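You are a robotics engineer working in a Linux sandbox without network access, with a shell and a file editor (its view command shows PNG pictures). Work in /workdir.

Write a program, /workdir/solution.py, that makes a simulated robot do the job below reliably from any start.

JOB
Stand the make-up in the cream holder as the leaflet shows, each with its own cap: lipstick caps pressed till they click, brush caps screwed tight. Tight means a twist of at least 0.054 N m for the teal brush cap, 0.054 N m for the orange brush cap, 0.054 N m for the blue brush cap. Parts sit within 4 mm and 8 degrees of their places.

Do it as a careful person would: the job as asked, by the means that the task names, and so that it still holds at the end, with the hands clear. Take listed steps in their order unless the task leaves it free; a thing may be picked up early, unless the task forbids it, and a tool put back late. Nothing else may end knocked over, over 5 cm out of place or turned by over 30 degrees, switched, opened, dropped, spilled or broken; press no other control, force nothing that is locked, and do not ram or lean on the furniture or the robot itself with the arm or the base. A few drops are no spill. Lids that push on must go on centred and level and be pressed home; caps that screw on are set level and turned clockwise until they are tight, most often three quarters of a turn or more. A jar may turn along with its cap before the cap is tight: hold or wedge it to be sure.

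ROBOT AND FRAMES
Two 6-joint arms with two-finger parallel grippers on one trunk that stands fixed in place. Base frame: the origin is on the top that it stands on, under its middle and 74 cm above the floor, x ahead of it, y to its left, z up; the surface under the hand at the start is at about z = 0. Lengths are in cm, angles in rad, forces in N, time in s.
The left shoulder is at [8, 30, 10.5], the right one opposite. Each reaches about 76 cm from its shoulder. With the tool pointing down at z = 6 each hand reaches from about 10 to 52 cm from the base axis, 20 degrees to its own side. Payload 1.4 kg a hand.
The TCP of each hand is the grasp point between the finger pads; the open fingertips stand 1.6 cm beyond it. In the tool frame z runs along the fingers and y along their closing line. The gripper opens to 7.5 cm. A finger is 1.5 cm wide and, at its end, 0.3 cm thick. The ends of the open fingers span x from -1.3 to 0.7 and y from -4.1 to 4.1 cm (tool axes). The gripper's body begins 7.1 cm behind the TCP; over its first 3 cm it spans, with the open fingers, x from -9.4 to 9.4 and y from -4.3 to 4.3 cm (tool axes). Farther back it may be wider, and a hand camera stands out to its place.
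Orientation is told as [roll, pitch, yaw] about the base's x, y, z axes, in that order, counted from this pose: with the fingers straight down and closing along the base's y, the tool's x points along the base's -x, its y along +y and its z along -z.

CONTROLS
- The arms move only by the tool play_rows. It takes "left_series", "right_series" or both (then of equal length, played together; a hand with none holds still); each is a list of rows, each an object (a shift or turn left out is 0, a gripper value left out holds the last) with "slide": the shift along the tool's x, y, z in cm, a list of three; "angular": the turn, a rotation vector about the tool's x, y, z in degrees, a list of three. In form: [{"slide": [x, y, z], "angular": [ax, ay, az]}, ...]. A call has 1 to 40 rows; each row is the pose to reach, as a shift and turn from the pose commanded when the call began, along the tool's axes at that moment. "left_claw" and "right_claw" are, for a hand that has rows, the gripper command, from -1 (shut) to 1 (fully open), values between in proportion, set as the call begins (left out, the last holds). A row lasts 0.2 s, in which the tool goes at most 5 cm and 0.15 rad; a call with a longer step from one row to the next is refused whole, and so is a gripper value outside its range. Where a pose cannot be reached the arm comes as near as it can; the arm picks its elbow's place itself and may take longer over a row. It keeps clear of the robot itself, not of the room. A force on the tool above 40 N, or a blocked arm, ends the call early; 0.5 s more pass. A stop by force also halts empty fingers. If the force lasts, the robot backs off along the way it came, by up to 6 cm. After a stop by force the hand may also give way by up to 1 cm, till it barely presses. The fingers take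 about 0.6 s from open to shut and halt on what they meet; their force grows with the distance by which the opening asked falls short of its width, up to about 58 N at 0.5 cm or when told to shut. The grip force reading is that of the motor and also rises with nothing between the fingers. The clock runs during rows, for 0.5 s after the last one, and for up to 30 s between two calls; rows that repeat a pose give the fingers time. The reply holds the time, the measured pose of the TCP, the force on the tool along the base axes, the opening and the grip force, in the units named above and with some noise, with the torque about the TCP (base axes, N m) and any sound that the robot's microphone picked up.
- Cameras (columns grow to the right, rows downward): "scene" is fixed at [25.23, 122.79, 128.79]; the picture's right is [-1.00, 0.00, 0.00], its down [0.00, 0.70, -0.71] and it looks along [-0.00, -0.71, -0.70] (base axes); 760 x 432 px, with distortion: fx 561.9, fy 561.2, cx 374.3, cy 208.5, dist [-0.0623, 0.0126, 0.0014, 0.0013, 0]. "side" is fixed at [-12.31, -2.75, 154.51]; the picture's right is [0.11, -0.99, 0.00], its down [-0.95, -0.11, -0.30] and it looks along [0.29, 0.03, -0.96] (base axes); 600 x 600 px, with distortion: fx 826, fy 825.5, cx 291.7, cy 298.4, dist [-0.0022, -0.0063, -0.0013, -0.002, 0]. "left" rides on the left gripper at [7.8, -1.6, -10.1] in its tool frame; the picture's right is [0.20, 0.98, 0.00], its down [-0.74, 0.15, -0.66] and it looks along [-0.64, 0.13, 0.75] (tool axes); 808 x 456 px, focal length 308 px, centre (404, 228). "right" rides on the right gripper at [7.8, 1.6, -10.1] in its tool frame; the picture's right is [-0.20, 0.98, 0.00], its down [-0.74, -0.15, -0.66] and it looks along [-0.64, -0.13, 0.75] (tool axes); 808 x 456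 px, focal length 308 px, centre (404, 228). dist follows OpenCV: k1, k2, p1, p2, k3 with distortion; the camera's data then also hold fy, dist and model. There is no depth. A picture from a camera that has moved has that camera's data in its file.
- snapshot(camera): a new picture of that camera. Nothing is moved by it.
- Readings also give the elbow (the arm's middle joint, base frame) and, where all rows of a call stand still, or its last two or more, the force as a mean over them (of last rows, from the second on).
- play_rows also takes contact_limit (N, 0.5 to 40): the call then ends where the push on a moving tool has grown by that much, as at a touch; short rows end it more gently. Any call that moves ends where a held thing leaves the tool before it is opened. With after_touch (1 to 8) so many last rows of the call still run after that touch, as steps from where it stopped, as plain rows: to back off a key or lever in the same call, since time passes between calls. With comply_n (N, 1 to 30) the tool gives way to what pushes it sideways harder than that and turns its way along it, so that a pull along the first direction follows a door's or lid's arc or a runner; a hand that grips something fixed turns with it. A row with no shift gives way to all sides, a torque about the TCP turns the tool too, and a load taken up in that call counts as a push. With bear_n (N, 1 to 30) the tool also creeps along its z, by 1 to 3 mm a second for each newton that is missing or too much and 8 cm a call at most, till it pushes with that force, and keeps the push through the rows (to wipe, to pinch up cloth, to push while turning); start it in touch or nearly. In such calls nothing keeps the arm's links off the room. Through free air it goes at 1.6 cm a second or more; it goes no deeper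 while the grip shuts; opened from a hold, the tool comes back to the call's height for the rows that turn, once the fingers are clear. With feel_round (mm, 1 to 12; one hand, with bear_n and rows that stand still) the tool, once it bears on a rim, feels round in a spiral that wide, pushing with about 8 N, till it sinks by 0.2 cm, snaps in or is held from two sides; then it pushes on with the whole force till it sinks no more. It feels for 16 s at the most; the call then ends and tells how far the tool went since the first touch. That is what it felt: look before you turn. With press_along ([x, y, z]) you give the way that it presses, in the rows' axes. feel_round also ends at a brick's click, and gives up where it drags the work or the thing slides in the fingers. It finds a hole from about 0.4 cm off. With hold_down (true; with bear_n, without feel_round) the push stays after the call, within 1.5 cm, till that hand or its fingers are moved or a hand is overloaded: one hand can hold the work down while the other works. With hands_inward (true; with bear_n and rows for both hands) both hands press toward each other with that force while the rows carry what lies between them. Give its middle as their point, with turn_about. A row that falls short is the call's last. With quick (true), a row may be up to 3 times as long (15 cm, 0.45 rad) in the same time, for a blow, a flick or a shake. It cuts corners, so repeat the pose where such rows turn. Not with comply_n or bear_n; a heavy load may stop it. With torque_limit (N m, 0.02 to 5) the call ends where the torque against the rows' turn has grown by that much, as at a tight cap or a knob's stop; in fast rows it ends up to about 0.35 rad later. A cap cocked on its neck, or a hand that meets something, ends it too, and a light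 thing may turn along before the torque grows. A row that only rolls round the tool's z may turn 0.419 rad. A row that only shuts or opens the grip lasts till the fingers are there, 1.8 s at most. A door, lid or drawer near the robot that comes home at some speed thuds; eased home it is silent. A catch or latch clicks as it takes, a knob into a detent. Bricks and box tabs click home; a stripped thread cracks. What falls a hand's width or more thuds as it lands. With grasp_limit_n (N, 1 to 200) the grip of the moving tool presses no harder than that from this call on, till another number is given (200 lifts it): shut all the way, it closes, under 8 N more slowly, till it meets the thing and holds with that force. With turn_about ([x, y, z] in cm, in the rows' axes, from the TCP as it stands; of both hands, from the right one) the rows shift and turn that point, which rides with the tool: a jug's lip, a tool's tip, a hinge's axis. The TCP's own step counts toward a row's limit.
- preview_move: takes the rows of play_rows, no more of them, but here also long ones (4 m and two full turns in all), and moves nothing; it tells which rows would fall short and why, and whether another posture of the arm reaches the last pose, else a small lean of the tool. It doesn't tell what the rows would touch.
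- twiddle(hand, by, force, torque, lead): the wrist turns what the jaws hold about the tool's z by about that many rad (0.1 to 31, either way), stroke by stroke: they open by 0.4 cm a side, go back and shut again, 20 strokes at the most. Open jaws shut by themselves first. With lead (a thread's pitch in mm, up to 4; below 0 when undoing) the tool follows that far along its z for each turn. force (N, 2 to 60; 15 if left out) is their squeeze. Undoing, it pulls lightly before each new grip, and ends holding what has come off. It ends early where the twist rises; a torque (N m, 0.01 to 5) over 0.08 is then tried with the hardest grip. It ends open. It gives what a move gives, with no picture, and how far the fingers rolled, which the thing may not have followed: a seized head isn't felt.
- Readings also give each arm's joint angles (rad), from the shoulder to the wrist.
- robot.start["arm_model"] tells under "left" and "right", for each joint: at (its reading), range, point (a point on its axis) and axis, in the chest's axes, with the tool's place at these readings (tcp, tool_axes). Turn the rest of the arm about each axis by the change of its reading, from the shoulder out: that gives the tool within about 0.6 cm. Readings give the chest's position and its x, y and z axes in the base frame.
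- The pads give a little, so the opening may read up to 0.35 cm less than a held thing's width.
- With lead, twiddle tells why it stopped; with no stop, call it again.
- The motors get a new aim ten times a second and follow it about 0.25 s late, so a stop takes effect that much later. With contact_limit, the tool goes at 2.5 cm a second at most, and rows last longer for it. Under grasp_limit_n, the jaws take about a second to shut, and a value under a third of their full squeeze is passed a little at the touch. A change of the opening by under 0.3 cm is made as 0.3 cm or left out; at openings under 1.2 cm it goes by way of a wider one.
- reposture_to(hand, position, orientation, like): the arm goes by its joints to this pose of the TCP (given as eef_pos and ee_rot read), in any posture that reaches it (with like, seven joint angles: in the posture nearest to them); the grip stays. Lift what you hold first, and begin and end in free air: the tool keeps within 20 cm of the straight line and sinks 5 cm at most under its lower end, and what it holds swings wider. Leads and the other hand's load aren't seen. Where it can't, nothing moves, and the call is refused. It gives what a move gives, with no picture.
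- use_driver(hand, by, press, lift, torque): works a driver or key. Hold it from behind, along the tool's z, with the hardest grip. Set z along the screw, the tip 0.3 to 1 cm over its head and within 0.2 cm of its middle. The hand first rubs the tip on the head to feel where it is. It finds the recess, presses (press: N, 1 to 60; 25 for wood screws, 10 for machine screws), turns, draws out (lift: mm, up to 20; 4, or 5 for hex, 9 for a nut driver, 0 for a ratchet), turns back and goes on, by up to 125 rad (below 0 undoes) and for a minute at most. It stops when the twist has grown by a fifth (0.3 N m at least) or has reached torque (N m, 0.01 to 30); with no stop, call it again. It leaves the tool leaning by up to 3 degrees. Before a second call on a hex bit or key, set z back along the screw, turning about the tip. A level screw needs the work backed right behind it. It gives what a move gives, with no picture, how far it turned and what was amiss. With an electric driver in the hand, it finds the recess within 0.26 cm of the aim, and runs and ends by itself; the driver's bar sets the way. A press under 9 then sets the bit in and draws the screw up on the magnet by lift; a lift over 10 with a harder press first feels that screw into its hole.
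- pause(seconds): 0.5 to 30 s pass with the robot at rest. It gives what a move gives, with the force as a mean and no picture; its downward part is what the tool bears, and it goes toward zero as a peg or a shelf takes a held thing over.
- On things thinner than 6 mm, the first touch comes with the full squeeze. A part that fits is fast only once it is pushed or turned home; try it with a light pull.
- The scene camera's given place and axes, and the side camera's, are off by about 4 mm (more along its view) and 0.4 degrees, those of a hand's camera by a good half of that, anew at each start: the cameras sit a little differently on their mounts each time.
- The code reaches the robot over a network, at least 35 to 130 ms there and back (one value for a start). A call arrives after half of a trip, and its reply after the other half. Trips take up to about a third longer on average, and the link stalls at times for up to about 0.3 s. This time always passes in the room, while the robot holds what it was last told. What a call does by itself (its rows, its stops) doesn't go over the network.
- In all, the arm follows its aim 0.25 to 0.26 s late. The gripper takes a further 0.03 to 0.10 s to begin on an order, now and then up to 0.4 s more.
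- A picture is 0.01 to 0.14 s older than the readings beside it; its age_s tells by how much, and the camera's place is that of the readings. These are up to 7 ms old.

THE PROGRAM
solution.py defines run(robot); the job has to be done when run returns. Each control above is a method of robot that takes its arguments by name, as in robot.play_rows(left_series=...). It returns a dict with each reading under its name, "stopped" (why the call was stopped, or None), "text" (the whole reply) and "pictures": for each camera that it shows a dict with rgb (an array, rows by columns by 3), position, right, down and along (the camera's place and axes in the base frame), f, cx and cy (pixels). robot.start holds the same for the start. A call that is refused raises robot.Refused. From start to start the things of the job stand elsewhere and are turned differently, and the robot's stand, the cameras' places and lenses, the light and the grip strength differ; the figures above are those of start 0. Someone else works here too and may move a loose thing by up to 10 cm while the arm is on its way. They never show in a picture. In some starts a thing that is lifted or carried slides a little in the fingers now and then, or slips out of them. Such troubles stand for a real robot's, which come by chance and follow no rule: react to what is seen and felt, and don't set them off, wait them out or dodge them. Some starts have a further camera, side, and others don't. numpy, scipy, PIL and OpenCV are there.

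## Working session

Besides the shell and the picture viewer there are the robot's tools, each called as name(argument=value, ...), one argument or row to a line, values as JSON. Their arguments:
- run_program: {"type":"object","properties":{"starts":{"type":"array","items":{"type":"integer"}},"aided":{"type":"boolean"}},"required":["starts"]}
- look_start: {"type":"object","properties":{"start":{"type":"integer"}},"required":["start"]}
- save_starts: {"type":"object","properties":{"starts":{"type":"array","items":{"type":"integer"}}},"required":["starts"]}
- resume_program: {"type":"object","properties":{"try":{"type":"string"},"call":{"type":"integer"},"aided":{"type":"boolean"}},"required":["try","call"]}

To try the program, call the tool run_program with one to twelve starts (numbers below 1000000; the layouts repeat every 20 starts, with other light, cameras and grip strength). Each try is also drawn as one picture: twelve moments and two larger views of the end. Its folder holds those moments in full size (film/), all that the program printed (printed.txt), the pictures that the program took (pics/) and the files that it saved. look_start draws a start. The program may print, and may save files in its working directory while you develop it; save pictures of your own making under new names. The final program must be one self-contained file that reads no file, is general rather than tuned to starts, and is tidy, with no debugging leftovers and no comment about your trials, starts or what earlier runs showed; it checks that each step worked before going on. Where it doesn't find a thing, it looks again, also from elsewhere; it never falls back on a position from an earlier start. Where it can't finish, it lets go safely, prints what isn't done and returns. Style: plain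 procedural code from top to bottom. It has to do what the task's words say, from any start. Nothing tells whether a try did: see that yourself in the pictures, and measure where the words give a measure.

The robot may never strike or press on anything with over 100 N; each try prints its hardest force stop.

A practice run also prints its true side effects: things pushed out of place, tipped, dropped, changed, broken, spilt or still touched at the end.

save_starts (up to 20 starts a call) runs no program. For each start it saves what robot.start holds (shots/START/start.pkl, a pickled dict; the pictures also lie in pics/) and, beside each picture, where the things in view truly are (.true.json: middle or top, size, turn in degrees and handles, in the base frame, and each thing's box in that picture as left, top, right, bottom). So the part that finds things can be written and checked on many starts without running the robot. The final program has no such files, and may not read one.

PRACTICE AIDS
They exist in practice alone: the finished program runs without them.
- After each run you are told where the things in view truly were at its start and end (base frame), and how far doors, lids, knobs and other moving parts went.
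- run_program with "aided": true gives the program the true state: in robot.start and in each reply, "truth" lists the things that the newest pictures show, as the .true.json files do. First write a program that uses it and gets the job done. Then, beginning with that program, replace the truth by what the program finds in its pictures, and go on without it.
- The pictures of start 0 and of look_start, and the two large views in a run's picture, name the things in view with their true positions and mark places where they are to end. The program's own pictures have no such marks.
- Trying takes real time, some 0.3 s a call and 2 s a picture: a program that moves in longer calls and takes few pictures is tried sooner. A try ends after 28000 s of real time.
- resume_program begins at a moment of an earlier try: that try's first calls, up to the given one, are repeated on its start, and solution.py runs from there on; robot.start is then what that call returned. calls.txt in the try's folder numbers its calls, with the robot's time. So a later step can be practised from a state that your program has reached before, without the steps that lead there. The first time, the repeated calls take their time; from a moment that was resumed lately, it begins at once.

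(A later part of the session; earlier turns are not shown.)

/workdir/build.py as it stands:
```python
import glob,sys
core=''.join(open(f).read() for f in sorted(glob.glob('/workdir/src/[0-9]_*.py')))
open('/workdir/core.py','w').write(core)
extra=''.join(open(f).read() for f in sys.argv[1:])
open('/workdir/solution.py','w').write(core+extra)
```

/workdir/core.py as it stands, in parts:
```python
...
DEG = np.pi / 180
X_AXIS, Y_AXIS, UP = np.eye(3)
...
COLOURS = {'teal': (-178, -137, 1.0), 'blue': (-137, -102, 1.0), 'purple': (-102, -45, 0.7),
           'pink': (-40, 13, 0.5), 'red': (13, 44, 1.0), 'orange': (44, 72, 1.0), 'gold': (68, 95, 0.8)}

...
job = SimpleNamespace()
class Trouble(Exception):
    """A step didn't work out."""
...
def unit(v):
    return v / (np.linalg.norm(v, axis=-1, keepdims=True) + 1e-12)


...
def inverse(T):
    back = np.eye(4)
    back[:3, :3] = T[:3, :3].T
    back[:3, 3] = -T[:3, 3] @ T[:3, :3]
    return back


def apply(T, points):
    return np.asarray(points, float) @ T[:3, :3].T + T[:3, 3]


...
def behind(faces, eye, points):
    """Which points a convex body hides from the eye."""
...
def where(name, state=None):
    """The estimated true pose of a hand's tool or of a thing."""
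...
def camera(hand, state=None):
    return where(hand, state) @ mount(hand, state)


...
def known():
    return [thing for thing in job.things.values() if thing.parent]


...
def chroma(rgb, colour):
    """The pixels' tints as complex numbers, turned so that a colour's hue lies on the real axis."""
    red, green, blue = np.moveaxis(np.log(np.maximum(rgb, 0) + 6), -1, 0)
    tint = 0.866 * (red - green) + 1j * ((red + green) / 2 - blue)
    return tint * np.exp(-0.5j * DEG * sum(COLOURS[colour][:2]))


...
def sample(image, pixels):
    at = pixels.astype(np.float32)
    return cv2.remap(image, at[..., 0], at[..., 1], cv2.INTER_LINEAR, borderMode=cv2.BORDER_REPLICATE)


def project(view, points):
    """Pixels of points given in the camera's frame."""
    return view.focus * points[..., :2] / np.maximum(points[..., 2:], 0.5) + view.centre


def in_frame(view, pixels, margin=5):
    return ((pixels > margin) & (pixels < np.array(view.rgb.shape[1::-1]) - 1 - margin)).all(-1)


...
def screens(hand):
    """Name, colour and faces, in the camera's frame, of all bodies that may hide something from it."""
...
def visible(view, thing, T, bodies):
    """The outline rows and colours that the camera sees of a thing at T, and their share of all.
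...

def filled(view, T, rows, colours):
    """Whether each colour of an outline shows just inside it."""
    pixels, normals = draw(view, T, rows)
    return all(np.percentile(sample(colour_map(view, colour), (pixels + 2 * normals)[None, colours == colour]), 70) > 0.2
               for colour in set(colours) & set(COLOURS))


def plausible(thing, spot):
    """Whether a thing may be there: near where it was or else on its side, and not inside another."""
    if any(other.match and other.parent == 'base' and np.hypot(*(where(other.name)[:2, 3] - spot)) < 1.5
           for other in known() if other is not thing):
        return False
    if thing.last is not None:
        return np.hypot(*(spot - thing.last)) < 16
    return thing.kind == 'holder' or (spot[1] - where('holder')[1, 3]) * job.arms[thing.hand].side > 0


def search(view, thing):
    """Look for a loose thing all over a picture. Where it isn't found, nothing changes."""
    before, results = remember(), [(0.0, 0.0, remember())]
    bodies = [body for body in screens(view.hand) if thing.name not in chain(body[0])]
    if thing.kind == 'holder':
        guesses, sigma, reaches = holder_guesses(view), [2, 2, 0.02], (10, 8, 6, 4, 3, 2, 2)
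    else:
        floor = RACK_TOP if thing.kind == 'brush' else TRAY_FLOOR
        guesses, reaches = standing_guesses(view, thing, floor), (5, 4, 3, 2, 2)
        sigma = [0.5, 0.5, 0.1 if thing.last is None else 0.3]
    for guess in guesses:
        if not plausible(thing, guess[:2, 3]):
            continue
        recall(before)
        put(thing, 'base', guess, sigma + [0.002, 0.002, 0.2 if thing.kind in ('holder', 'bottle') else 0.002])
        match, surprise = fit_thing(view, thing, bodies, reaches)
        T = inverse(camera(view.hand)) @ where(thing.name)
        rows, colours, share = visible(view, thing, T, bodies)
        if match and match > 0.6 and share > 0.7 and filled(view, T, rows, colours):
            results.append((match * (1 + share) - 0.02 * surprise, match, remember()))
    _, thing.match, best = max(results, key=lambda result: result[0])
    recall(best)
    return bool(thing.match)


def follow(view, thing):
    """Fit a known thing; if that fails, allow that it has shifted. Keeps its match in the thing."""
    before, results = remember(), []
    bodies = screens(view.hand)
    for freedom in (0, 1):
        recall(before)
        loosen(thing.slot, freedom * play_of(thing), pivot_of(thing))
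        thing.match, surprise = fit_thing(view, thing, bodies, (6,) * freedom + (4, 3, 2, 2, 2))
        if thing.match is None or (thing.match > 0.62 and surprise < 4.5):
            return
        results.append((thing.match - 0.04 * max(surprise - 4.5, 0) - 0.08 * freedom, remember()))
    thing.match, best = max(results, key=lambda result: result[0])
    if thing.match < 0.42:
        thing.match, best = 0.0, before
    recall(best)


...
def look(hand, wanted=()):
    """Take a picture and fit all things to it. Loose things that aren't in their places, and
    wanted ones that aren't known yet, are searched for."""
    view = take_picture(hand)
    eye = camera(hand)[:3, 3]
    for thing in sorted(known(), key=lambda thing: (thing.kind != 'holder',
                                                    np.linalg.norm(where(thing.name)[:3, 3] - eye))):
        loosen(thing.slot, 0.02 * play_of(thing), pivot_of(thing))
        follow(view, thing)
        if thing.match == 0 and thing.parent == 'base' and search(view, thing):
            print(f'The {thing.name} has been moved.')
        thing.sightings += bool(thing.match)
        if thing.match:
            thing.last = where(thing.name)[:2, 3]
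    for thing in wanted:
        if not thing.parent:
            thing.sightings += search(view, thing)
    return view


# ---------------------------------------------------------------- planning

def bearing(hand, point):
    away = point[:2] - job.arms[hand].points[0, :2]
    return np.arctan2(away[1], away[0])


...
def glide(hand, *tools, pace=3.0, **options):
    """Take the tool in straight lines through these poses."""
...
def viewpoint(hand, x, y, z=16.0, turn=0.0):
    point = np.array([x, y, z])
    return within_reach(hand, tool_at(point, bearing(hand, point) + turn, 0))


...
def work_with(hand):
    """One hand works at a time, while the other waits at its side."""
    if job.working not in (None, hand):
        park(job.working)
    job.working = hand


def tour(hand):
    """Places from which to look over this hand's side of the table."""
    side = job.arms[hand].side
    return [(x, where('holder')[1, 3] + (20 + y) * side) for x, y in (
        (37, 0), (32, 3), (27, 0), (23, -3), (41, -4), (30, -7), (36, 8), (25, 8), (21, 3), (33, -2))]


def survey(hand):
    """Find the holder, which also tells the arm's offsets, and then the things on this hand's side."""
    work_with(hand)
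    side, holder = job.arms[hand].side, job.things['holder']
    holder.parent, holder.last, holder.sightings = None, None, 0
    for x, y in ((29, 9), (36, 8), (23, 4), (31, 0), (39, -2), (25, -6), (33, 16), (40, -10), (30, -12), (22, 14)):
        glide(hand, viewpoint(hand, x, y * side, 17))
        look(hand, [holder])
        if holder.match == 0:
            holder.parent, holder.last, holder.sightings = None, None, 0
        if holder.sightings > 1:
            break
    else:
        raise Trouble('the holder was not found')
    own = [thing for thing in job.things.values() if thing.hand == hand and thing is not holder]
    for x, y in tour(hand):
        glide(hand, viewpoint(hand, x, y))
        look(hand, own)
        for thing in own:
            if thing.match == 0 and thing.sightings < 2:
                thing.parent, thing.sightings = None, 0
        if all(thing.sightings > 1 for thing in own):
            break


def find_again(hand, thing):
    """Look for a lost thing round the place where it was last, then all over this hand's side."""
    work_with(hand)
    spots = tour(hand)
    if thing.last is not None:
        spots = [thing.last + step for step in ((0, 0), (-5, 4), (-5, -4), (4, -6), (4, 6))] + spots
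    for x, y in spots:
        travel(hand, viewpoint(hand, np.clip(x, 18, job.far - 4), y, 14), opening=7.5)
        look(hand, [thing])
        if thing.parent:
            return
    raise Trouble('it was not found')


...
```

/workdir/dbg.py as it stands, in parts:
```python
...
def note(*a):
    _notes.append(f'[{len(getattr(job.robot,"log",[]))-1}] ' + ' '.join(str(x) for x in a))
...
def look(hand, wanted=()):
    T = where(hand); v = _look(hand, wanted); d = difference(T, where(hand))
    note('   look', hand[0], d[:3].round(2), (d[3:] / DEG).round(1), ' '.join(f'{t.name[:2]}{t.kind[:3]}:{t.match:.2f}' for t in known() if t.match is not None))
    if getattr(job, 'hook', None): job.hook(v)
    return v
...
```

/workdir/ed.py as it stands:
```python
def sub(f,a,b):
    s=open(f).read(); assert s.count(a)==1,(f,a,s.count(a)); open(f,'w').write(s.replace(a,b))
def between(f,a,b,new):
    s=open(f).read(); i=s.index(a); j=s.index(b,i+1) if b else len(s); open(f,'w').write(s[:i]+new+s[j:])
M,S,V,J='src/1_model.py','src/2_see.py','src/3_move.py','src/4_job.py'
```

```bash
cd /workdir && python - <<'E'
from ed import *
sub(M,"'pink': (-40, 13, 0.5), 'red': (13, 44, 1.0)","'pink': (-40, 11, 0.5), 'red': (11, 42, 1.0)")
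sub(M,"'orange': (44, 72, 1.0)","'orange': (42, 72, 1.0)")
between(S,"def filled(","def plausible(",'''def has_colour(view, thing, bodies):
    """Whether the uppermost coloured part of a thing shows its colour (None where it is hidden).

    The glossy base of a lipstick mirrors its surroundings, so its stick is what tells.
    """
    if thing.kind == 'holder':
        return True
    part = [part for part in thing.parts if part.colour == thing.colour][-1]
    T = inverse(camera(view.hand)) @ where(thing.name)
    front = unit(inverse(T)[:3, 3] * [1, 1, 0])
    points = apply(T, [z * UP + part.half * (0.4 * front + k * np.cross(UP, front))
                       for z in np.linspace(part.low, part.high, 7)[2:5] for k in (-0.4, 0, 0.4)])
    shown = in_frame(view, project(view, points))
    for name, _, faces in bodies:
        shown &= name == thing.name or ~behind(faces, np.zeros(3), points)
    if shown.sum() < 6:
        return None
    tint = chroma(np.median(sample(view.smooth, project(view, points[shown])[None])[0], 0), thing.colour)
    low, high, saturation = COLOURS[thing.colour]
    return bool(abs(np.angle(tint)) < (high - low) / 2 * DEG
                and abs(tint) > saturation * (0.6 if thing.kind == 'lipstick' else 0.25))


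''')
sub(S,'''        T = inverse(camera(view.hand)) @ where(thing.name)
        rows, colours, share = visible(view, thing, T, bodies)
        if match and match > 0.6 and share > 0.7 and filled(view, T, rows, colours):''','''        share = visible(view, thing, inverse(camera(view.hand)) @ where(thing.name), bodies)[2]
        if match and match > 0.6 and share > 0.7 and has_colour(view, thing, bodies):''')
sub(S,'''        follow(view, thing)
        if thing.match == 0 and thing.parent == 'base' and search(view, thing):''','''        follow(view, thing)
        if thing.match and thing.parent == 'base' and has_colour(view, thing, screens(hand)) is False:
            note('WRONG COLOUR', thing.name)
            thing.match = 0.0
        if thing.match == 0 and thing.parent == 'base' and search(view, thing):''')
sub(S,'''        thing.sightings += bool(thing.match)
        if thing.match:
            thing.last = where(thing.name)[:2, 3]
    for thing in wanted:
        if not thing.parent:
            thing.sightings += search(view, thing)
''','''    for thing in wanted:
        if not thing.parent:
            search(view, thing)
    for thing in known():
        if thing.match:
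            thing.sightings += 1
            thing.last = where(thing.name)[:2, 3]
''')
between(J,"def survey(hand)","def find_again(",'''def forget(thing):
    thing.parent, thing.last, thing.sightings = None, None, 0


def survey(hand):
    """Find the holder, which also tells the arm's offsets, and then the things on this hand's side."""
    work_with(hand)
    side, holder = job.arms[hand].side, job.things['holder']
    expected = holder.last
    forget(holder)
    for number, (x, y) in enumerate(((25, 13), (30, 7), (23, 3), (21, 18), (36, 6), (31, -3), (34, 16), (24, -7))):
        spot = np.array([x, y * side])
        if expected is not None:
            ahead = bearing(hand, expected) + (-1) ** number * 0.9
            spot = expected - 5 * np.array([np.cos(ahead), np.sin(ahead)])
        glide(hand, viewpoint(hand, *spot, 17))
        look(hand, [holder])
        expected = holder.last
        if not holder.match:
            forget(holder)
        if holder.sightings > 1:
            break
    else:
        raise Trouble('the holder was not found')
    own = [thing for thing in job.things.values() if thing.hand == hand and thing is not holder]
    for x, y in tour(hand):
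        glide(hand, viewpoint(hand, x, y))
        look(hand, own)
        for thing in own:
            if thing.match == 0 and thing.sightings < 2:
                forget(thing)
        if all(thing.sightings > 1 for thing in own):
            break


''')
E
python build.py dbg.py; for r in 017_start11 017_start5 017_start4; do python rp.py $r 1 new notes 2>/dev/null | tail -0; done; grep -n -B12 -A12 "TROUBLE" runs/017_start5/notes.txt | cut -c1-200
```

```text
5-[10]    look r [ 0.2   0.02 -0.11] [ 0.2 -0.1 -0.1] hohol:0.99 tebru:0.87 blbru:0.95 orbru:0.95 relid:0.95 pilid:1.00 pulid:0.93
6-[12]    look r [ 0.02 -0.    0.01] [-0.  -0.1 -0. ] hohol:0.99 tebru:0.88 orbru:0.97 relid:0.83 pilid:0.97 pulid:0.87
7-[15]    look l [ 0.36  0.1  -0.19] [-0.8  2.2  1. ] hohol:1.00 relid:0.85 pilid:0.97 pulid:0.93
8-[17]    look l [-0.13  0.06  0.05] [-0.2  0.  -0.1] hohol:1.00 tebru:1.00 blbru:0.93 orbru:1.00 relid:0.88 pilid:0.89 pulid:0.96
9-[19]    look l [-0.25  0.01  0.09] [-0.3 -0.1  0.6] hohol:1.00 tebot:0.99
10-[21]    look l [-0.05 -0.04  0.1 ] [ 0.1 -0.2  0.2] hohol:1.00 tebot:0.94 blbot:1.00 orbot:0.89 orbru:1.00
11-[23]    look l [-0.13  0.05 -0.04] [ 0.2 -0.   0.1] hohol:1.00 tebot:0.98 tebru:1.00 blbot:0.99 blbru:1.00 orbot:0.96 relip:0.92 relid:0.90 pilip:0.92 pilid:1.00 pulip:0.81 pulid:0.99
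12-[25]    look l [-0.04  0.03 -0.03] [ 0.1 -0.1  0.1] hohol:0.99 tebot:0.94 blbot:0.92 orbot:0.88 relip:0.86 pilip:0.95 pulip:0.73
13-[25] grasp teal bottle [ 0.5 -6.7  4. ]
14-[27]    look l [-0.02 -0.01  0.04] [-0.1 -0.1 -0.1] hohol:1.00 tebot:0.95 blbot:0.88 orbot:0.91
15-[29]    look l [-0.02  0.01  0.02] [ 0.1  0.1 -0. ] tebot:0.83 blbot:0.88 orbot:0.86
16-[29] steer [-4.62 -4.12  0.14] 0.9
17:[29] TROUBLE fit_in the goal has moved
18-[33]    look l [ 0.05 -0.03 -0.08] [-0.1 -0.   0.1] hohol:1.00 tebot:0.97 tebru:0.94 blbot:0.97 blbru:1.00 orbot:0.88 relip:0.62 relid:0.93 pilid:0.98 pulip:0.48 pulid:0.97
19-[33] grasp teal bottle [ 0.2 -7.4  8. ]
20-[35]    look l [-0.08 -0.01  0.03] [ 0.2 -0.   0. ] hohol:1.00 tebot:0.95 blbot:0.90 orbot:0.71 relip:0.94 pilip:0.88 pulip:0.81
21-[37]    look l [0.   0.02 0.01] [-0.1 -0.   0.1] hohol:0.98 tebot:0.89 blbot:0.81 orbot:0.75 relip:0.62 pilip:0.71 pulip:0.83
22-[37] steer [ 0.05  0.01 -0.4 ] 0.7
23-[39]    look l [ 0.03  0.01 -0.01] [ 0.  -0.1  0. ] hohol:0.98 tebot:0.87 blbot:0.84 orbot:0.76 relip:0.87 pilip:0.79 pulip:0.83
24-[39] steer [-0.12 -0.02  0.34] 0.6
25-[41]    look l [-0.    0.03  0.  ] [ 0.  -0.1 -0. ] hohol:0.97 tebot:0.83 blbot:0.78 orbot:0.66 relip:0.88 pilip:0.76 pulip:0.79
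26-[41] steer [-0.04 -0.07 -0.31] 0.4
27-[42] grip F[-0.8, -0.5, 1.2] M[0.0, -0.03, 0.01] w2.73 g18.2
28-[43] regrip 0.8333333333333334 [-0.12 -0.01 -0.17]
29-[45]    look l [-0.03 -0.04 -0.02] [ 0.  0. -0.] hohol:0.98 tebot:0.84 blbot:0.77 orbot:0.64 relip:0.93 pilip:0.76 pulip:0.85
```

run_program(
  starts=[8,11,12,13,14,15,16,17,18],
)

```text
start 8: the program ran to its end; ended at 1390 s after 916 calls; force stops 0; side effects: none; picture: runs/018_start8/film.png
truly, at the start (base frame, cm): cream make-up holder middle [26.2, -12.2, 1.5], turned 99.0 degrees; red lipstick middle [28.5, 3.9, 3.6], turned -87.0 degrees; pink lipstick middle [27.8, 14.6, 3.6], turned -87.0 degrees; purple lipstick middle [28.1, 9.3, 3.6], turned -87.0 degrees; teal nail varnish middle [37.1, 9.8, 2.6], turned -97.0 degrees; orange lip gloss middle [37.4, 4.4, 3.7], turned -85.0 degrees; blue nail varnish middle [36.8, 15.2, 2.6], turned -73.0 degrees; red lipstick cap middle [24.8, -34.2, 2.5], turned 87.0 degrees; purple lipstick cap middle [25.1, -28.8, 2.5], turned 87.0 degrees; teal brush cap middle [33.5, -40.0, 5.7], turned 87.0 degrees; orange brush cap middle [34.1, -29.3, 4.6], turned 87.0 degrees; blue brush cap middle [33.8, -34.7, 5.7], turned 87.0 degrees; grey cap tray middle [29.3, -34.4, 2.5], turned -93.0 degrees; purple pyjama t-shirt middle [29.3, 36.1, 3.0], its own corners (two of the hem, then the upper outer ends) [[38.6, 29.9, 0.6], [23.0, 27.4, 0.6], [27.1, 30.3, 1.9], [36.9, 39.2, 0.5]], the middle of its top edge [21.7, 37.9, 0.5], 22% lying open; white laundry basket middle [29.3, 34.2, 3.0], turned 0.0 degrees; blue make-up tray middle [32.6, 9.5, 0.7], turned -87.0 degrees
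truly, at the end (base frame, cm): cream make-up holder middle [26.2, -12.2, 1.5], turned 99.0 degrees; red lipstick middle [29.9, -17.1, 4.4], turned -146.0 degrees; pink lipstick middle [29.0, -11.7, 4.4], turned -83.0 degrees; purple lipstick middle [28.1, -6.4, 4.4], turned -103.0 degrees; teal nail varnish middle [24.5, -18.0, 3.4], turned -172.0 degrees; orange lip gloss middle [23.6, -12.6, 4.5], turned -174.0 degrees; blue nail varnish middle [22.7, -7.3, 3.4], turned -83.0 degrees; red lipstick cap middle [29.9, -17.1, 6.1], turned 129.0 degrees; pink lipstick cap middle [29.0, -11.7, 6.1], turned 153.0 degrees; purple lipstick cap middle [28.1, -6.4, 6.1], turned 129.0 degrees; teal brush cap middle [24.5, -18.0, 5.3], turned -41.0 degrees; orange brush cap middle [23.6, -12.6, 6.7], turned 11.0 degrees; blue brush cap middle [22.7, -7.3, 5.3], turned -31.0 degrees; purple pyjama t-shirt middle [29.3, 36.1, 3.0], its own corners (two of the hem, then the upper outer ends) [[38.6, 29.9, 0.6], [23.0, 27.4, 0.6], [27.1, 30.3, 1.9], [36.9, 39.2, 0.5]], the middle of its top edge [21.7, 37.9, 0.5], 22% lying open; white laundry basket middle [29.3, 34.2, 3.0], turned 0.0 degrees; grey cap tray middle [29.3, -34.4, 2.5], turned -93.0 degrees
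fit_in orange bottle - it does not go into its place
fit_in orange bottle - it does not go into its place
fit_in orange bottle - it does not go into its place
fit_in orange bottle - it does not go into its place
fit_in orange brush cap - the grip missed
fit_in orange brush cap - it was not found
fit_in orange brush cap - it was not found
fit_in orange brush cap - it was not found
fit_in orange brush cap - it was not found
Not done: orange brush cap

start 11: the program ran to its end; ended at 1134 s after 664 calls; force stops 0; side effects: none; picture: runs/018_start11/film.png
truly, at the start (base frame, cm): cream make-up holder middle [32.4, -7.7, 1.5], turned -162.0 degrees; red lipstick middle [34.3, 8.7, 3.6], turned -88.0 degrees; pink lipstick middle [33.9, 19.5, 3.6], turned -88.0 degrees; purple lipstick middle [34.1, 14.1, 3.6], turned -88.0 degrees; teal nail varnish middle [43.1, 14.4, 2.6], turned -98.0 degrees; orange lip gloss middle [43.2, 9.0, 3.7], turned -86.0 degrees; blue nail varnish middle [42.9, 19.8, 2.6], turned -74.0 degrees; red lipstick cap middle [25.3, -29.7, 2.5], turned 91.0 degrees; pink lipstick cap middle [25.3, -35.1, 2.5], turned 91.0 degrees; purple lipstick cap middle [25.2, -24.3, 2.5], turned 91.0 degrees; teal brush cap middle [34.3, -35.0, 5.7], turned 91.0 degrees; orange brush cap middle [34.2, -24.2, 4.6], turned 91.0 degrees; blue brush cap middle [34.3, -29.6, 5.7], turned 91.0 degrees; grey cap tray middle [29.8, -29.6, 2.5], turned -89.0 degrees; white laundry basket middle [34.3, 39.2, 3.0], turned 0.0 degrees; purple pyjama t-shirt middle [34.3, 41.1, 3.0], its own corners (two of the hem, then the upper outer ends) [[43.6, 34.9, 0.6], [28.0, 32.4, 0.6], [32.1, 35.3, 1.9], [41.9, 44.2, 0.5]], the middle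 of its top edge [26.7, 42.9, 0.5], 22% lying open
truly, at the end (base frame, cm): cream make-up holder middle [32.4, -7.7, 1.5], turned -162.0 degrees; red lipstick middle [36.7, -3.3, 4.4], turned -97.0 degrees; pink lipstick middle [31.6, -5.0, 4.4], turned -125.0 degrees; purple lipstick middle [26.5, -6.6, 4.4], turned -121.0 degrees; teal nail varnish middle [38.3, -8.5, 3.4], turned -163.0 degrees; orange lip gloss middle [33.2, -10.1, 4.5], turned -165.0 degrees; blue nail varnish middle [28.0, -11.8, 3.4], turned -163.0 degrees; red lipstick cap middle [36.7, -3.3, 6.1], turned 131.0 degrees; pink lipstick cap middle [31.6, -5.0, 6.1], turned 135.0 degrees; purple lipstick cap middle [26.5, -6.6, 6.1], turned 124.0 degrees; teal brush cap middle [38.3, -8.5, 5.3], turned -46.0 degrees; orange brush cap middle [33.2, -10.1, 6.4], turned -67.0 degrees; blue brush cap middle [28.0, -11.8, 5.3], turned -51.0 degrees; grey cap tray middle [29.8, -29.6, 2.5], turned -89.0 degrees; purple pyjama t-shirt middle [34.3, 41.1, 3.0], its own corners (two of the hem, then the upper outer ends) [[43.6, 34.9, 0.6], [28.0, 32.4, 0.6], [32.1, 35.3, 1.9], [41.9, 44.2, 0.5]], the middle of its top edge [26.7, 42.9, 0.5], 22% lying open; white laundry basket middle [34.3, 39.2, 3.0], turned 0.0 degrees
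All done.

start 12: the program ran to its end; ended at 1103 s after 657 calls; force stops 0; side effects: none; picture: runs/018_start12/film.png
truly, at the start (base frame, cm): cream make-up holder middle [37.4, -9.3, 1.5], turned -10.0 degrees; red lipstick middle [25.9, 6.8, 3.6], turned -92.0 degrees; pink lipstick middle [26.2, 17.5, 3.6], turned -92.0 degrees; purple lipstick middle [26.1, 12.2, 3.6], turned -92.0 degrees; teal nail varnish middle [35.1, 11.8, 2.6], turned -102.0 degrees; orange lip gloss middle [34.9, 6.5, 3.7], turned -90.0 degrees; blue nail varnish middle [35.2, 17.2, 2.6], turned -78.0 degrees; red lipstick cap middle [34.0, -28.6, 2.5], turned 86.0 degrees; pink lipstick cap middle [33.6, -34.0, 2.5], turned 86.0 degrees; purple lipstick cap middle [34.4, -23.2, 2.5], turned 86.0 degrees; teal brush cap middle [42.6, -34.7, 5.7], turned 86.0 degrees; orange brush cap middle [43.4, -23.9, 4.6], turned 86.0 degrees; blue brush cap middle [43.0, -29.3, 5.7], turned 86.0 degrees; grey cap tray middle [38.5, -28.9, 2.5], turned -94.0 degrees; white laundry basket middle [34.3, 39.2, 3.0], turned 0.0 degrees; purple pyjama t-shirt middle [34.3, 41.1, 3.0], its own corners (two of the hem, then the upper outer ends) [[43.6, 34.9, 0.6], [28.0, 32.4, 0.6], [32.1, 35.3, 1.9], [41.9, 44.2, 0.5]], the middle of its top edge [26.7, 42.9, 0.5], 22% lying open
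truly, at the end (base frame, cm): cream make-up holder middle [37.4, -9.3, 1.5], turned -10.0 degrees; red lipstick middle [31.7, -11.1, 4.4], turned -101.0 degrees; pink lipstick middle [37.0, -12.0, 4.4], turned -83.0 degrees; purple lipstick middle [42.3, -12.9, 4.4], turned -103.0 degrees; teal nail varnish middle [32.5, -5.8, 3.4], turned -100.0 degrees; orange lip gloss middle [37.9, -6.7, 4.5], turned -102.0 degrees; blue nail varnish middle [43.2, -7.7, 3.4], turned -100.0 degrees; red lipstick cap middle [31.7, -11.1, 6.1], turned 119.0 degrees; pink lipstick cap middle [37.0, -12.0, 6.1], turned 94.0 degrees; purple lipstick cap middle [42.3, -12.9, 6.1], turned 95.0 degrees; teal brush cap middle [32.5, -5.8, 5.3], turned -45.0 degrees; orange brush cap middle [37.9, -6.7, 6.4], turned -70.0 degrees; blue brush cap middle [43.2, -7.7, 5.3], turned -65.0 degrees; purple pyjama t-shirt middle [34.3, 41.1, 3.0], its own corners (two of the hem, then the upper outer ends) [[43.6, 34.9, 0.6], [28.0, 32.4, 0.6], [32.1, 35.3, 1.9], [41.9, 44.2, 0.5]], the middle of its top edge [26.7, 42.9, 0.5], 22% lying open; white laundry basket middle [34.3, 39.2, 3.0], turned 0.0 degrees; grey cap tray middle [38.5, -28.9, 2.5], turned -94.0 degrees
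All done.

start 13: the program ran to its end; ended at 1296 s after 773 calls; force stops 0; side effects: none; picture: runs/018_start13/film.png
truly, at the start (base frame, cm): cream make-up holder middle [31.0, -5.1, 1.5], turned -161.0 degrees; red lipstick middle [24.0, 10.8, 3.6], turned -98.0 degrees; pink lipstick middle [25.4, 21.5, 3.6], turned -98.0 degrees; purple lipstick middle [24.7, 16.2, 3.6], turned -98.0 degrees; teal nail varnish middle [33.6, 15.0, 2.6], turned -108.0 degrees; orange lip gloss middle [32.9, 9.6, 3.7], turned -96.0 degrees; blue nail varnish middle [34.4, 20.3, 2.6], turned -84.0 degrees; red lipstick cap middle [27.3, -25.3, 2.5], turned 90.0 degrees; pink lipstick cap middle [27.3, -30.7, 2.5], turned 90.0 degrees; purple lipstick cap middle [27.3, -19.9, 2.5], turned 90.0 degrees; teal brush cap middle [36.3, -30.7, 5.7], turned 90.0 degrees; orange brush cap middle [36.3, -19.9, 4.6], turned 90.0 degrees; blue brush cap middle [36.3, -25.3, 5.7], turned 90.0 degrees; grey cap tray middle [31.8, -25.3, 2.5], turned -90.0 degrees; white laundry basket middle [29.3, 44.2, 3.0], turned 0.0 degrees; blue make-up tray middle [29.2, 15.6, 0.7], turned -98.0 degrees
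truly, at the end (base frame, cm): cream make-up holder middle [30.9, -5.1, 1.5], turned -161.0 degrees; red lipstick middle [35.2, -0.7, 4.4], turned -98.0 degrees; pink lipstick middle [30.1, -2.4, 4.4], turned -127.0 degrees; purple lipstick middle [25.0, -4.2, 4.4], turned -123.0 degrees; teal nail varnish middle [36.9, -5.8, 3.4], turned -162.0 degrees; orange lip gloss middle [31.8, -7.6, 4.5], turned -164.0 degrees; blue nail varnish middle [26.7, -9.3, 3.4], turned -162.0 degrees; red lipstick cap middle [35.2, -0.7, 6.1], turned 123.0 degrees; pink lipstick cap middle [30.1, -2.4, 6.1], turned 125.0 degrees; purple lipstick cap middle [25.0, -4.2, 6.1], turned 119.0 degrees; teal brush cap middle [36.9, -5.8, 5.3], turned -52.0 degrees; orange brush cap middle [31.8, -7.6, 6.4], turned -70.0 degrees; blue brush cap middle [26.7, -9.3, 5.3], turned -57.0 degrees; grey cap tray middle [31.8, -25.3, 2.5], turned -90.0 degrees; white laundry basket middle [29.3, 44.2, 3.0], turned 0.0 degrees; purple pyjama t-shirt middle [29.3, 46.1, 3.0], its own corners (two of the hem, then the upper outer ends) [[38.6, 39.9, 0.6], [23.0, 37.4, 0.6], [27.1, 40.3, 1.9], [36.9, 49.2, 0.5]], the middle of its top edge [21.7, 47.9, 0.5], 22% lying open
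fit_in orange brush cap - it does not go into its place
All done.

start 14: the program ran to its end; ended at 1060 s after 618 calls; force stops 0; side effects: none; picture: runs/018_start14/film.png
truly, at the start (base frame, cm): cream make-up holder middle [35.7, -2.7, 1.5], turned 155.0 degrees; red lipstick middle [26.7, 13.4, 3.6], turned -92.0 degrees; pink lipstick middle [27.0, 24.2, 3.6], turned -92.0 degrees; purple lipstick middle [26.9, 18.8, 3.6], turned -92.0 degrees; teal nail varnish middle [35.9, 18.5, 2.6], turned -102.0 degrees; orange lip gloss middle [35.7, 13.1, 3.7], turned -90.0 degrees; blue nail varnish middle [36.0, 23.9, 2.6], turned -78.0 degrees; red lipstick cap middle [24.6, -24.4, 2.5], turned 89.0 degrees; pink lipstick cap middle [24.5, -29.8, 2.5], turned 89.0 degrees; purple lipstick cap middle [24.6, -19.0, 2.5], turned 89.0 degrees; teal brush cap middle [33.5, -29.9, 5.7], turned 89.0 degrees; orange brush cap middle [33.6, -19.1, 4.6], turned 89.0 degrees; blue brush cap middle [33.6, -24.5, 5.7], turned 89.0 degrees; grey cap tray middle [29.1, -24.5, 2.5], turned -91.0 degrees; blue make-up tray middle [31.4, 18.7, 0.7], turned -92.0 degrees; white laundry basket middle [29.3, 44.2, 3.0], turned 0.0 degrees
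truly, at the end (base frame, cm): cream make-up holder middle [35.7, -2.6, 1.5], turned 155.0 degrees; red lipstick middle [41.8, -2.3, 4.4], turned -95.0 degrees; pink lipstick middle [36.8, -0.1, 4.4], turned -107.0 degrees; purple lipstick middle [32.0, 2.2, 4.4], turned -112.0 degrees; teal nail varnish middle [39.5, -7.3, 3.4], turned -115.0 degrees; orange lip gloss middle [34.6, -5.0, 4.5], turned -118.0 degrees; blue nail varnish middle [29.7, -2.7, 3.4], turned -117.0 degrees; red lipstick cap middle [41.8, -2.3, 6.1], turned 112.0 degrees; pink lipstick cap middle [36.8, -0.1, 6.1], turned 133.0 degrees; purple lipstick cap middle [32.0, 2.2, 6.1], turned 110.0 degrees; teal brush cap middle [39.5, -7.3, 5.3], turned -57.0 degrees; orange brush cap middle [34.6, -5.0, 6.4], turned -75.0 degrees; blue brush cap middle [29.7, -2.7, 5.3], turned -55.0 degrees; grey cap tray middle [29.1, -24.5, 2.5], turned -91.0 degrees; blue make-up tray middle [31.4, 18.7, 0.7], turned -92.0 degrees; white laundry basket middle [29.3, 44.2, 3.0], turned 0.0 degrees
All done.

start 15: the program ran to its end; ended at 1064 s after 632 calls; force stops 0; side effects: none; picture: runs/018_start15/film.png
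truly, at the start (base frame, cm): cream make-up holder middle [33.8, -2.1, 1.5], turned 141.0 degrees; red lipstick middle [27.2, 14.5, 3.6], turned -90.0 degrees; pink lipstick middle [27.1, 25.3, 3.6], turned -90.0 degrees; purple lipstick middle [27.2, 19.9, 3.6], turned -90.0 degrees; teal nail varnish middle [36.2, 20.0, 2.6], turned -100.0 degrees; orange lip gloss middle [36.2, 14.6, 3.7], turned -88.0 degrees; blue nail varnish middle [36.1, 25.4, 2.6], turned -76.0 degrees; red lipstick cap middle [26.9, -23.7, 2.5], turned 86.0 degrees; pink lipstick cap middle [26.5, -29.1, 2.5], turned 86.0 degrees; purple lipstick cap middle [27.2, -18.3, 2.5], turned 86.0 degrees; teal brush cap middle [35.5, -29.7, 5.7], turned 86.0 degrees; orange brush cap middle [36.2, -18.9, 4.6], turned 86.0 degrees; blue brush cap middle [35.8, -24.3, 5.7], turned 86.0 degrees; grey cap tray middle [31.3, -24.0, 2.5], turned -94.0 degrees; blue make-up tray middle [31.7, 20.0, 0.7], turned -90.0 degrees; white laundry basket middle [29.3, 44.2, 3.0], turned 0.0 degrees
truly, at the end (base frame, cm): cream make-up holder middle [33.8, -2.1, 1.5], turned 140.0 degrees; red lipstick middle [39.8, -3.3, 4.4], turned -96.0 degrees; pink lipstick middle [35.6, 0.1, 4.4], turned -122.0 degrees; purple lipstick middle [31.5, 3.6, 4.4], turned -96.0 degrees; teal nail varnish middle [36.3, -7.6, 3.4], turned -130.0 degrees; orange lip gloss middle [32.1, -4.1, 4.5], turned -133.0 degrees; blue nail varnish middle [28.0, -0.6, 3.4], turned -131.0 degrees; red lipstick cap middle [39.8, -3.3, 6.1], turned 109.0 degrees; pink lipstick cap middle [35.6, 0.1, 6.1], turned 130.0 degrees; purple lipstick cap middle [31.5, 3.6, 6.1], turned 111.0 degrees; teal brush cap middle [36.3, -7.6, 5.3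], turned -58.0 degrees; orange brush cap middle [32.1, -4.1, 6.4], turned -72.0 degrees; blue brush cap middle [28.0, -0.6, 5.3], turned -53.0 degrees; grey cap tray middle [31.3, -24.0, 2.5], turned -94.0 degrees; blue make-up tray middle [31.7, 20.0, 0.7], turned -90.0 degrees; white laundry basket middle [29.3, 44.2, 3.0], turned 0.0 degrees
All done.

start 16: the program ran to its end; ended at 1149 s after 641 calls; force stops 0; side effects: none; picture: runs/018_start16/film.png
truly, at the start (base frame, cm): cream make-up holder middle [38.0, 2.7, 1.5], turned 30.0 degrees; red lipstick middle [33.6, 17.8, 3.6], turned -88.0 degrees; pink lipstick middle [33.1, 28.6, 3.6], turned -88.0 degrees; purple lipstick middle [33.4, 23.2, 3.6], turned -88.0 degrees; teal nail varnish middle [42.4, 23.6, 2.6], turned -98.0 degrees; orange lip gloss middle [42.6, 18.2, 3.7], turned -86.0 degrees; blue nail varnish middle [42.1, 29.0, 2.6], turned -74.0 degrees; red lipstick cap middle [29.2, -19.6, 2.5], turned 92.0 degrees; pink lipstick cap middle [29.4, -25.0, 2.5], turned 92.0 degrees; purple lipstick cap middle [29.0, -14.2, 2.5], turned 92.0 degrees; teal brush cap middle [38.4, -24.7, 5.7], turned 92.0 degrees; orange brush cap middle [38.0, -13.9, 4.6], turned 92.0 degrees; blue brush cap middle [38.2, -19.3, 5.7], turned 92.0 degrees; blue make-up tray middle [37.9, 23.4, 0.7], turned -88.0 degrees; grey cap tray middle [33.7, -19.5, 2.5], turned -88.0 degrees; folded pink t-shirt middle [32.8, -43.1, 3.1], turned -89.0 degrees
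truly, at the end (base frame, cm): cream make-up holder middle [38.0, 2.8, 1.5], turned 30.0 degrees; red lipstick middle [34.8, -2.3, 4.4], turned -113.0 degrees; pink lipstick middle [39.5, 0.4, 4.4], turned -127.0 degrees; purple lipstick middle [44.1, 3.1, 4.4], turned -109.0 degrees; teal nail varnish middle [32.0, 2.3, 3.4], turned -152.0 degrees; orange lip gloss middle [36.7, 5.0, 4.5], turned -152.0 degrees; blue nail varnish middle [41.4, 7.7, 3.4], turned -151.0 degrees; red lipstick cap middle [34.8, -2.3, 6.1], turned 111.0 degrees; pink lipstick cap middle [39.5, 0.4, 6.1], turned 122.0 degrees; purple lipstick cap middle [44.1, 3.1, 6.1], turned 98.0 degrees; teal brush cap middle [32.0, 2.3, 5.3], turned -49.0 degrees; orange brush cap middle [36.7, 5.0, 6.4], turned -68.0 degrees; blue brush cap middle [41.4, 7.7, 5.3], turned -61.0 degrees; folded pink t-shirt middle [32.8, -43.1, 3.1], turned -89.0 degrees; grey cap tray middle [33.7, -19.5, 2.5], turned -88.0 degrees; folded green t-shirt middle [33.6, -42.6, 1.0], turned -91.0 degrees
The pink lipstick cap has been moved.
All done.

start 17: the program ran to its end; ended at 1062 s after 635 calls; force stops 0; side effects: none; picture: runs/018_start17/film.png
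truly, at the start (base frame, cm): cream make-up holder middle [26.3, -5.5, 1.5], turned 156.0 degrees; red lipstick middle [27.3, 9.3, 3.6], turned -90.0 degrees; pink lipstick middle [27.3, 20.1, 3.6], turned -90.0 degrees; purple lipstick middle [27.3, 14.7, 3.6], turned -90.0 degrees; teal nail varnish middle [36.3, 14.7, 2.6], turned -100.0 degrees; orange lip gloss middle [36.3, 9.3, 3.7], turned -88.0 degrees; blue nail varnish middle [36.3, 20.1, 2.6], turned -76.0 degrees; red lipstick cap middle [25.5, -28.7, 2.5], turned 99.0 degrees; pink lipstick cap middle [26.3, -34.0, 2.5], turned 99.0 degrees; purple lipstick cap middle [24.7, -23.3, 2.5], turned 99.0 degrees; teal brush cap middle [35.2, -32.7, 5.7], turned 99.0 degrees; orange brush cap middle [33.6, -22.0, 4.6], turned 99.0 degrees; blue brush cap middle [34.4, -27.4, 5.7], turned 99.0 degrees; grey cap tray middle [29.9, -28.0, 2.5], turned -81.0 degrees; white laundry basket middle [29.3, 39.2, 3.0], turned 0.0 degrees; purple pyjama t-shirt middle [29.3, 41.1, 3.0], its own corners (two of the hem, then the upper outer ends) [[38.6, 34.9, 0.6], [23.0, 32.4, 0.6], [27.1, 35.3, 1.9], [36.9, 44.2, 0.5]], the middle of its top edge [21.7, 42.9, 0.5], 22% lying open
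truly, at the end (base frame, cm): cream make-up holder middle [26.3, -5.5, 1.5], turned 156.0 degrees; red lipstick middle [32.3, -5.1, 4.4], turned -97.0 degrees; pink lipstick middle [27.5, -2.9, 4.4], turned -94.0 degrees; purple lipstick middle [22.5, -0.7, 4.4], turned -102.0 degrees; teal nail varnish middle [30.2, -10.0, 3.4], turned -116.0 degrees; orange lip gloss middle [25.3, -7.8, 4.5], turned -117.0 degrees; blue nail varnish middle [20.3, -5.7, 3.4], turned -115.0 degrees; red lipstick cap middle [32.3, -5.1, 6.1], turned 137.0 degrees; pink lipstick cap middle [27.5, -2.9, 6.1], turned 157.0 degrees; purple lipstick cap middle [22.5, -0.7, 6.1], turned 137.0 degrees; teal brush cap middle [30.2, -10.0, 5.3], turned -42.0 degrees; orange brush cap middle [25.3, -7.8, 6.4], turned -53.0 degrees; blue brush cap middle [20.3, -5.7, 5.3], turned -31.0 degrees; grey cap tray middle [29.9, -28.0, 2.5], turned -81.0 degrees; purple pyjama t-shirt middle [29.3, 41.1, 3.0], its own corners (two of the hem, then the upper outer ends) [[38.6, 34.9, 0.6], [23.0, 32.4, 0.6], [27.1, 35.3, 1.9], [36.9, 44.2, 0.5]], the middle of its top edge [21.7, 42.9, 0.5], 22% lying open; white laundry basket middle [29.3, 39.2, 3.0], turned 0.0 degrees
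fit_in blue bottle - it is not where it was
All done.

start 18: the program ran to its end; ended at 1100 s after 616 calls; force stops 0; side effects: none; picture: runs/018_start18/film.png
truly, at the start (base frame, cm): cream make-up holder middle [36.1, -8.6, 1.5], turned 19.0 degrees; red lipstick middle [26.2, 7.9, 3.6], turned -98.0 degrees; pink lipstick middle [27.8, 18.6, 3.6], turned -98.0 degrees; purple lipstick middle [27.0, 13.3, 3.6], turned -98.0 degrees; teal nail varnish middle [35.9, 12.0, 2.6], turned -108.0 degrees; orange lip gloss middle [35.1, 6.6, 3.7], turned -96.0 degrees; blue nail varnish middle [36.7, 17.3, 2.6], turned -84.0 degrees; red lipstick cap middle [27.5, -28.4, 2.5], turned 91.0 degrees; pink lipstick cap middle [27.6, -33.8, 2.5], turned 91.0 degrees; purple lipstick cap middle [27.4, -23.0, 2.5], turned 91.0 degrees; teal brush cap middle [36.6, -33.6, 5.7], turned 91.0 degrees; orange brush cap middle [36.4, -22.8, 4.6], turned 91.0 degrees; blue brush cap middle [36.5, -28.2, 5.7], turned 91.0 degrees; grey cap tray middle [32.0, -28.3, 2.5], turned -89.0 degrees; white laundry basket middle [34.3, 39.2, 3.0], turned 0.0 degrees; purple pyjama t-shirt middle [34.3, 41.1, 3.0], its own corners (two of the hem, then the upper outer ends) [[43.6, 34.9, 0.6], [28.0, 32.4, 0.6], [32.1, 35.3, 1.9], [41.9, 44.2, 0.5]], the middle of its top edge [26.7, 42.9, 0.5], 22% lying open
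truly, at the end (base frame, cm): cream make-up holder middle [36.1, -8.6, 1.5], turned 19.0 degrees; red lipstick middle [31.9, -13.0, 4.4], turned -111.0 degrees; pink lipstick middle [37.1, -11.2, 4.4], turned -139.0 degrees; purple lipstick middle [42.1, -9.5, 4.4], turned -107.0 degrees; teal nail varnish middle [30.1, -7.9, 3.4], turned -163.0 degrees; orange lip gloss middle [35.2, -6.1, 4.5], turned -163.0 degrees; blue nail varnish middle [40.3, -4.4, 3.4], turned -163.0 degrees; red lipstick cap middle [31.9, -13.0, 6.1], turned 120.0 degrees; pink lipstick cap middle [37.1, -11.2, 6.1], turned 134.0 degrees; purple lipstick cap middle [42.1, -9.5, 6.1], turned 103.0 degrees; teal brush cap middle [30.1, -7.9, 5.3], turned -40.0 degrees; orange brush cap middle [35.2, -6.1, 6.4], turned -64.0 degrees; blue brush cap middle [40.3, -4.4, 5.3], turned -57.0 degrees; grey cap tray middle [32.0, -28.3, 2.5], turned -89.0 degrees; purple pyjama t-shirt middle [34.3, 41.1, 3.0], its own corners (two of the hem, then the upper outer ends) [[43.6, 34.9, 0.6], [28.0, 32.4, 0.6], [32.1, 35.3, 1.9], [41.9, 44.2, 0.5]], the middle of its top edge [26.7, 42.9, 0.5], 22% lying open; white laundry basket middle [34.3, 39.2, 3.0], turned 0.0 degrees
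All done.
```

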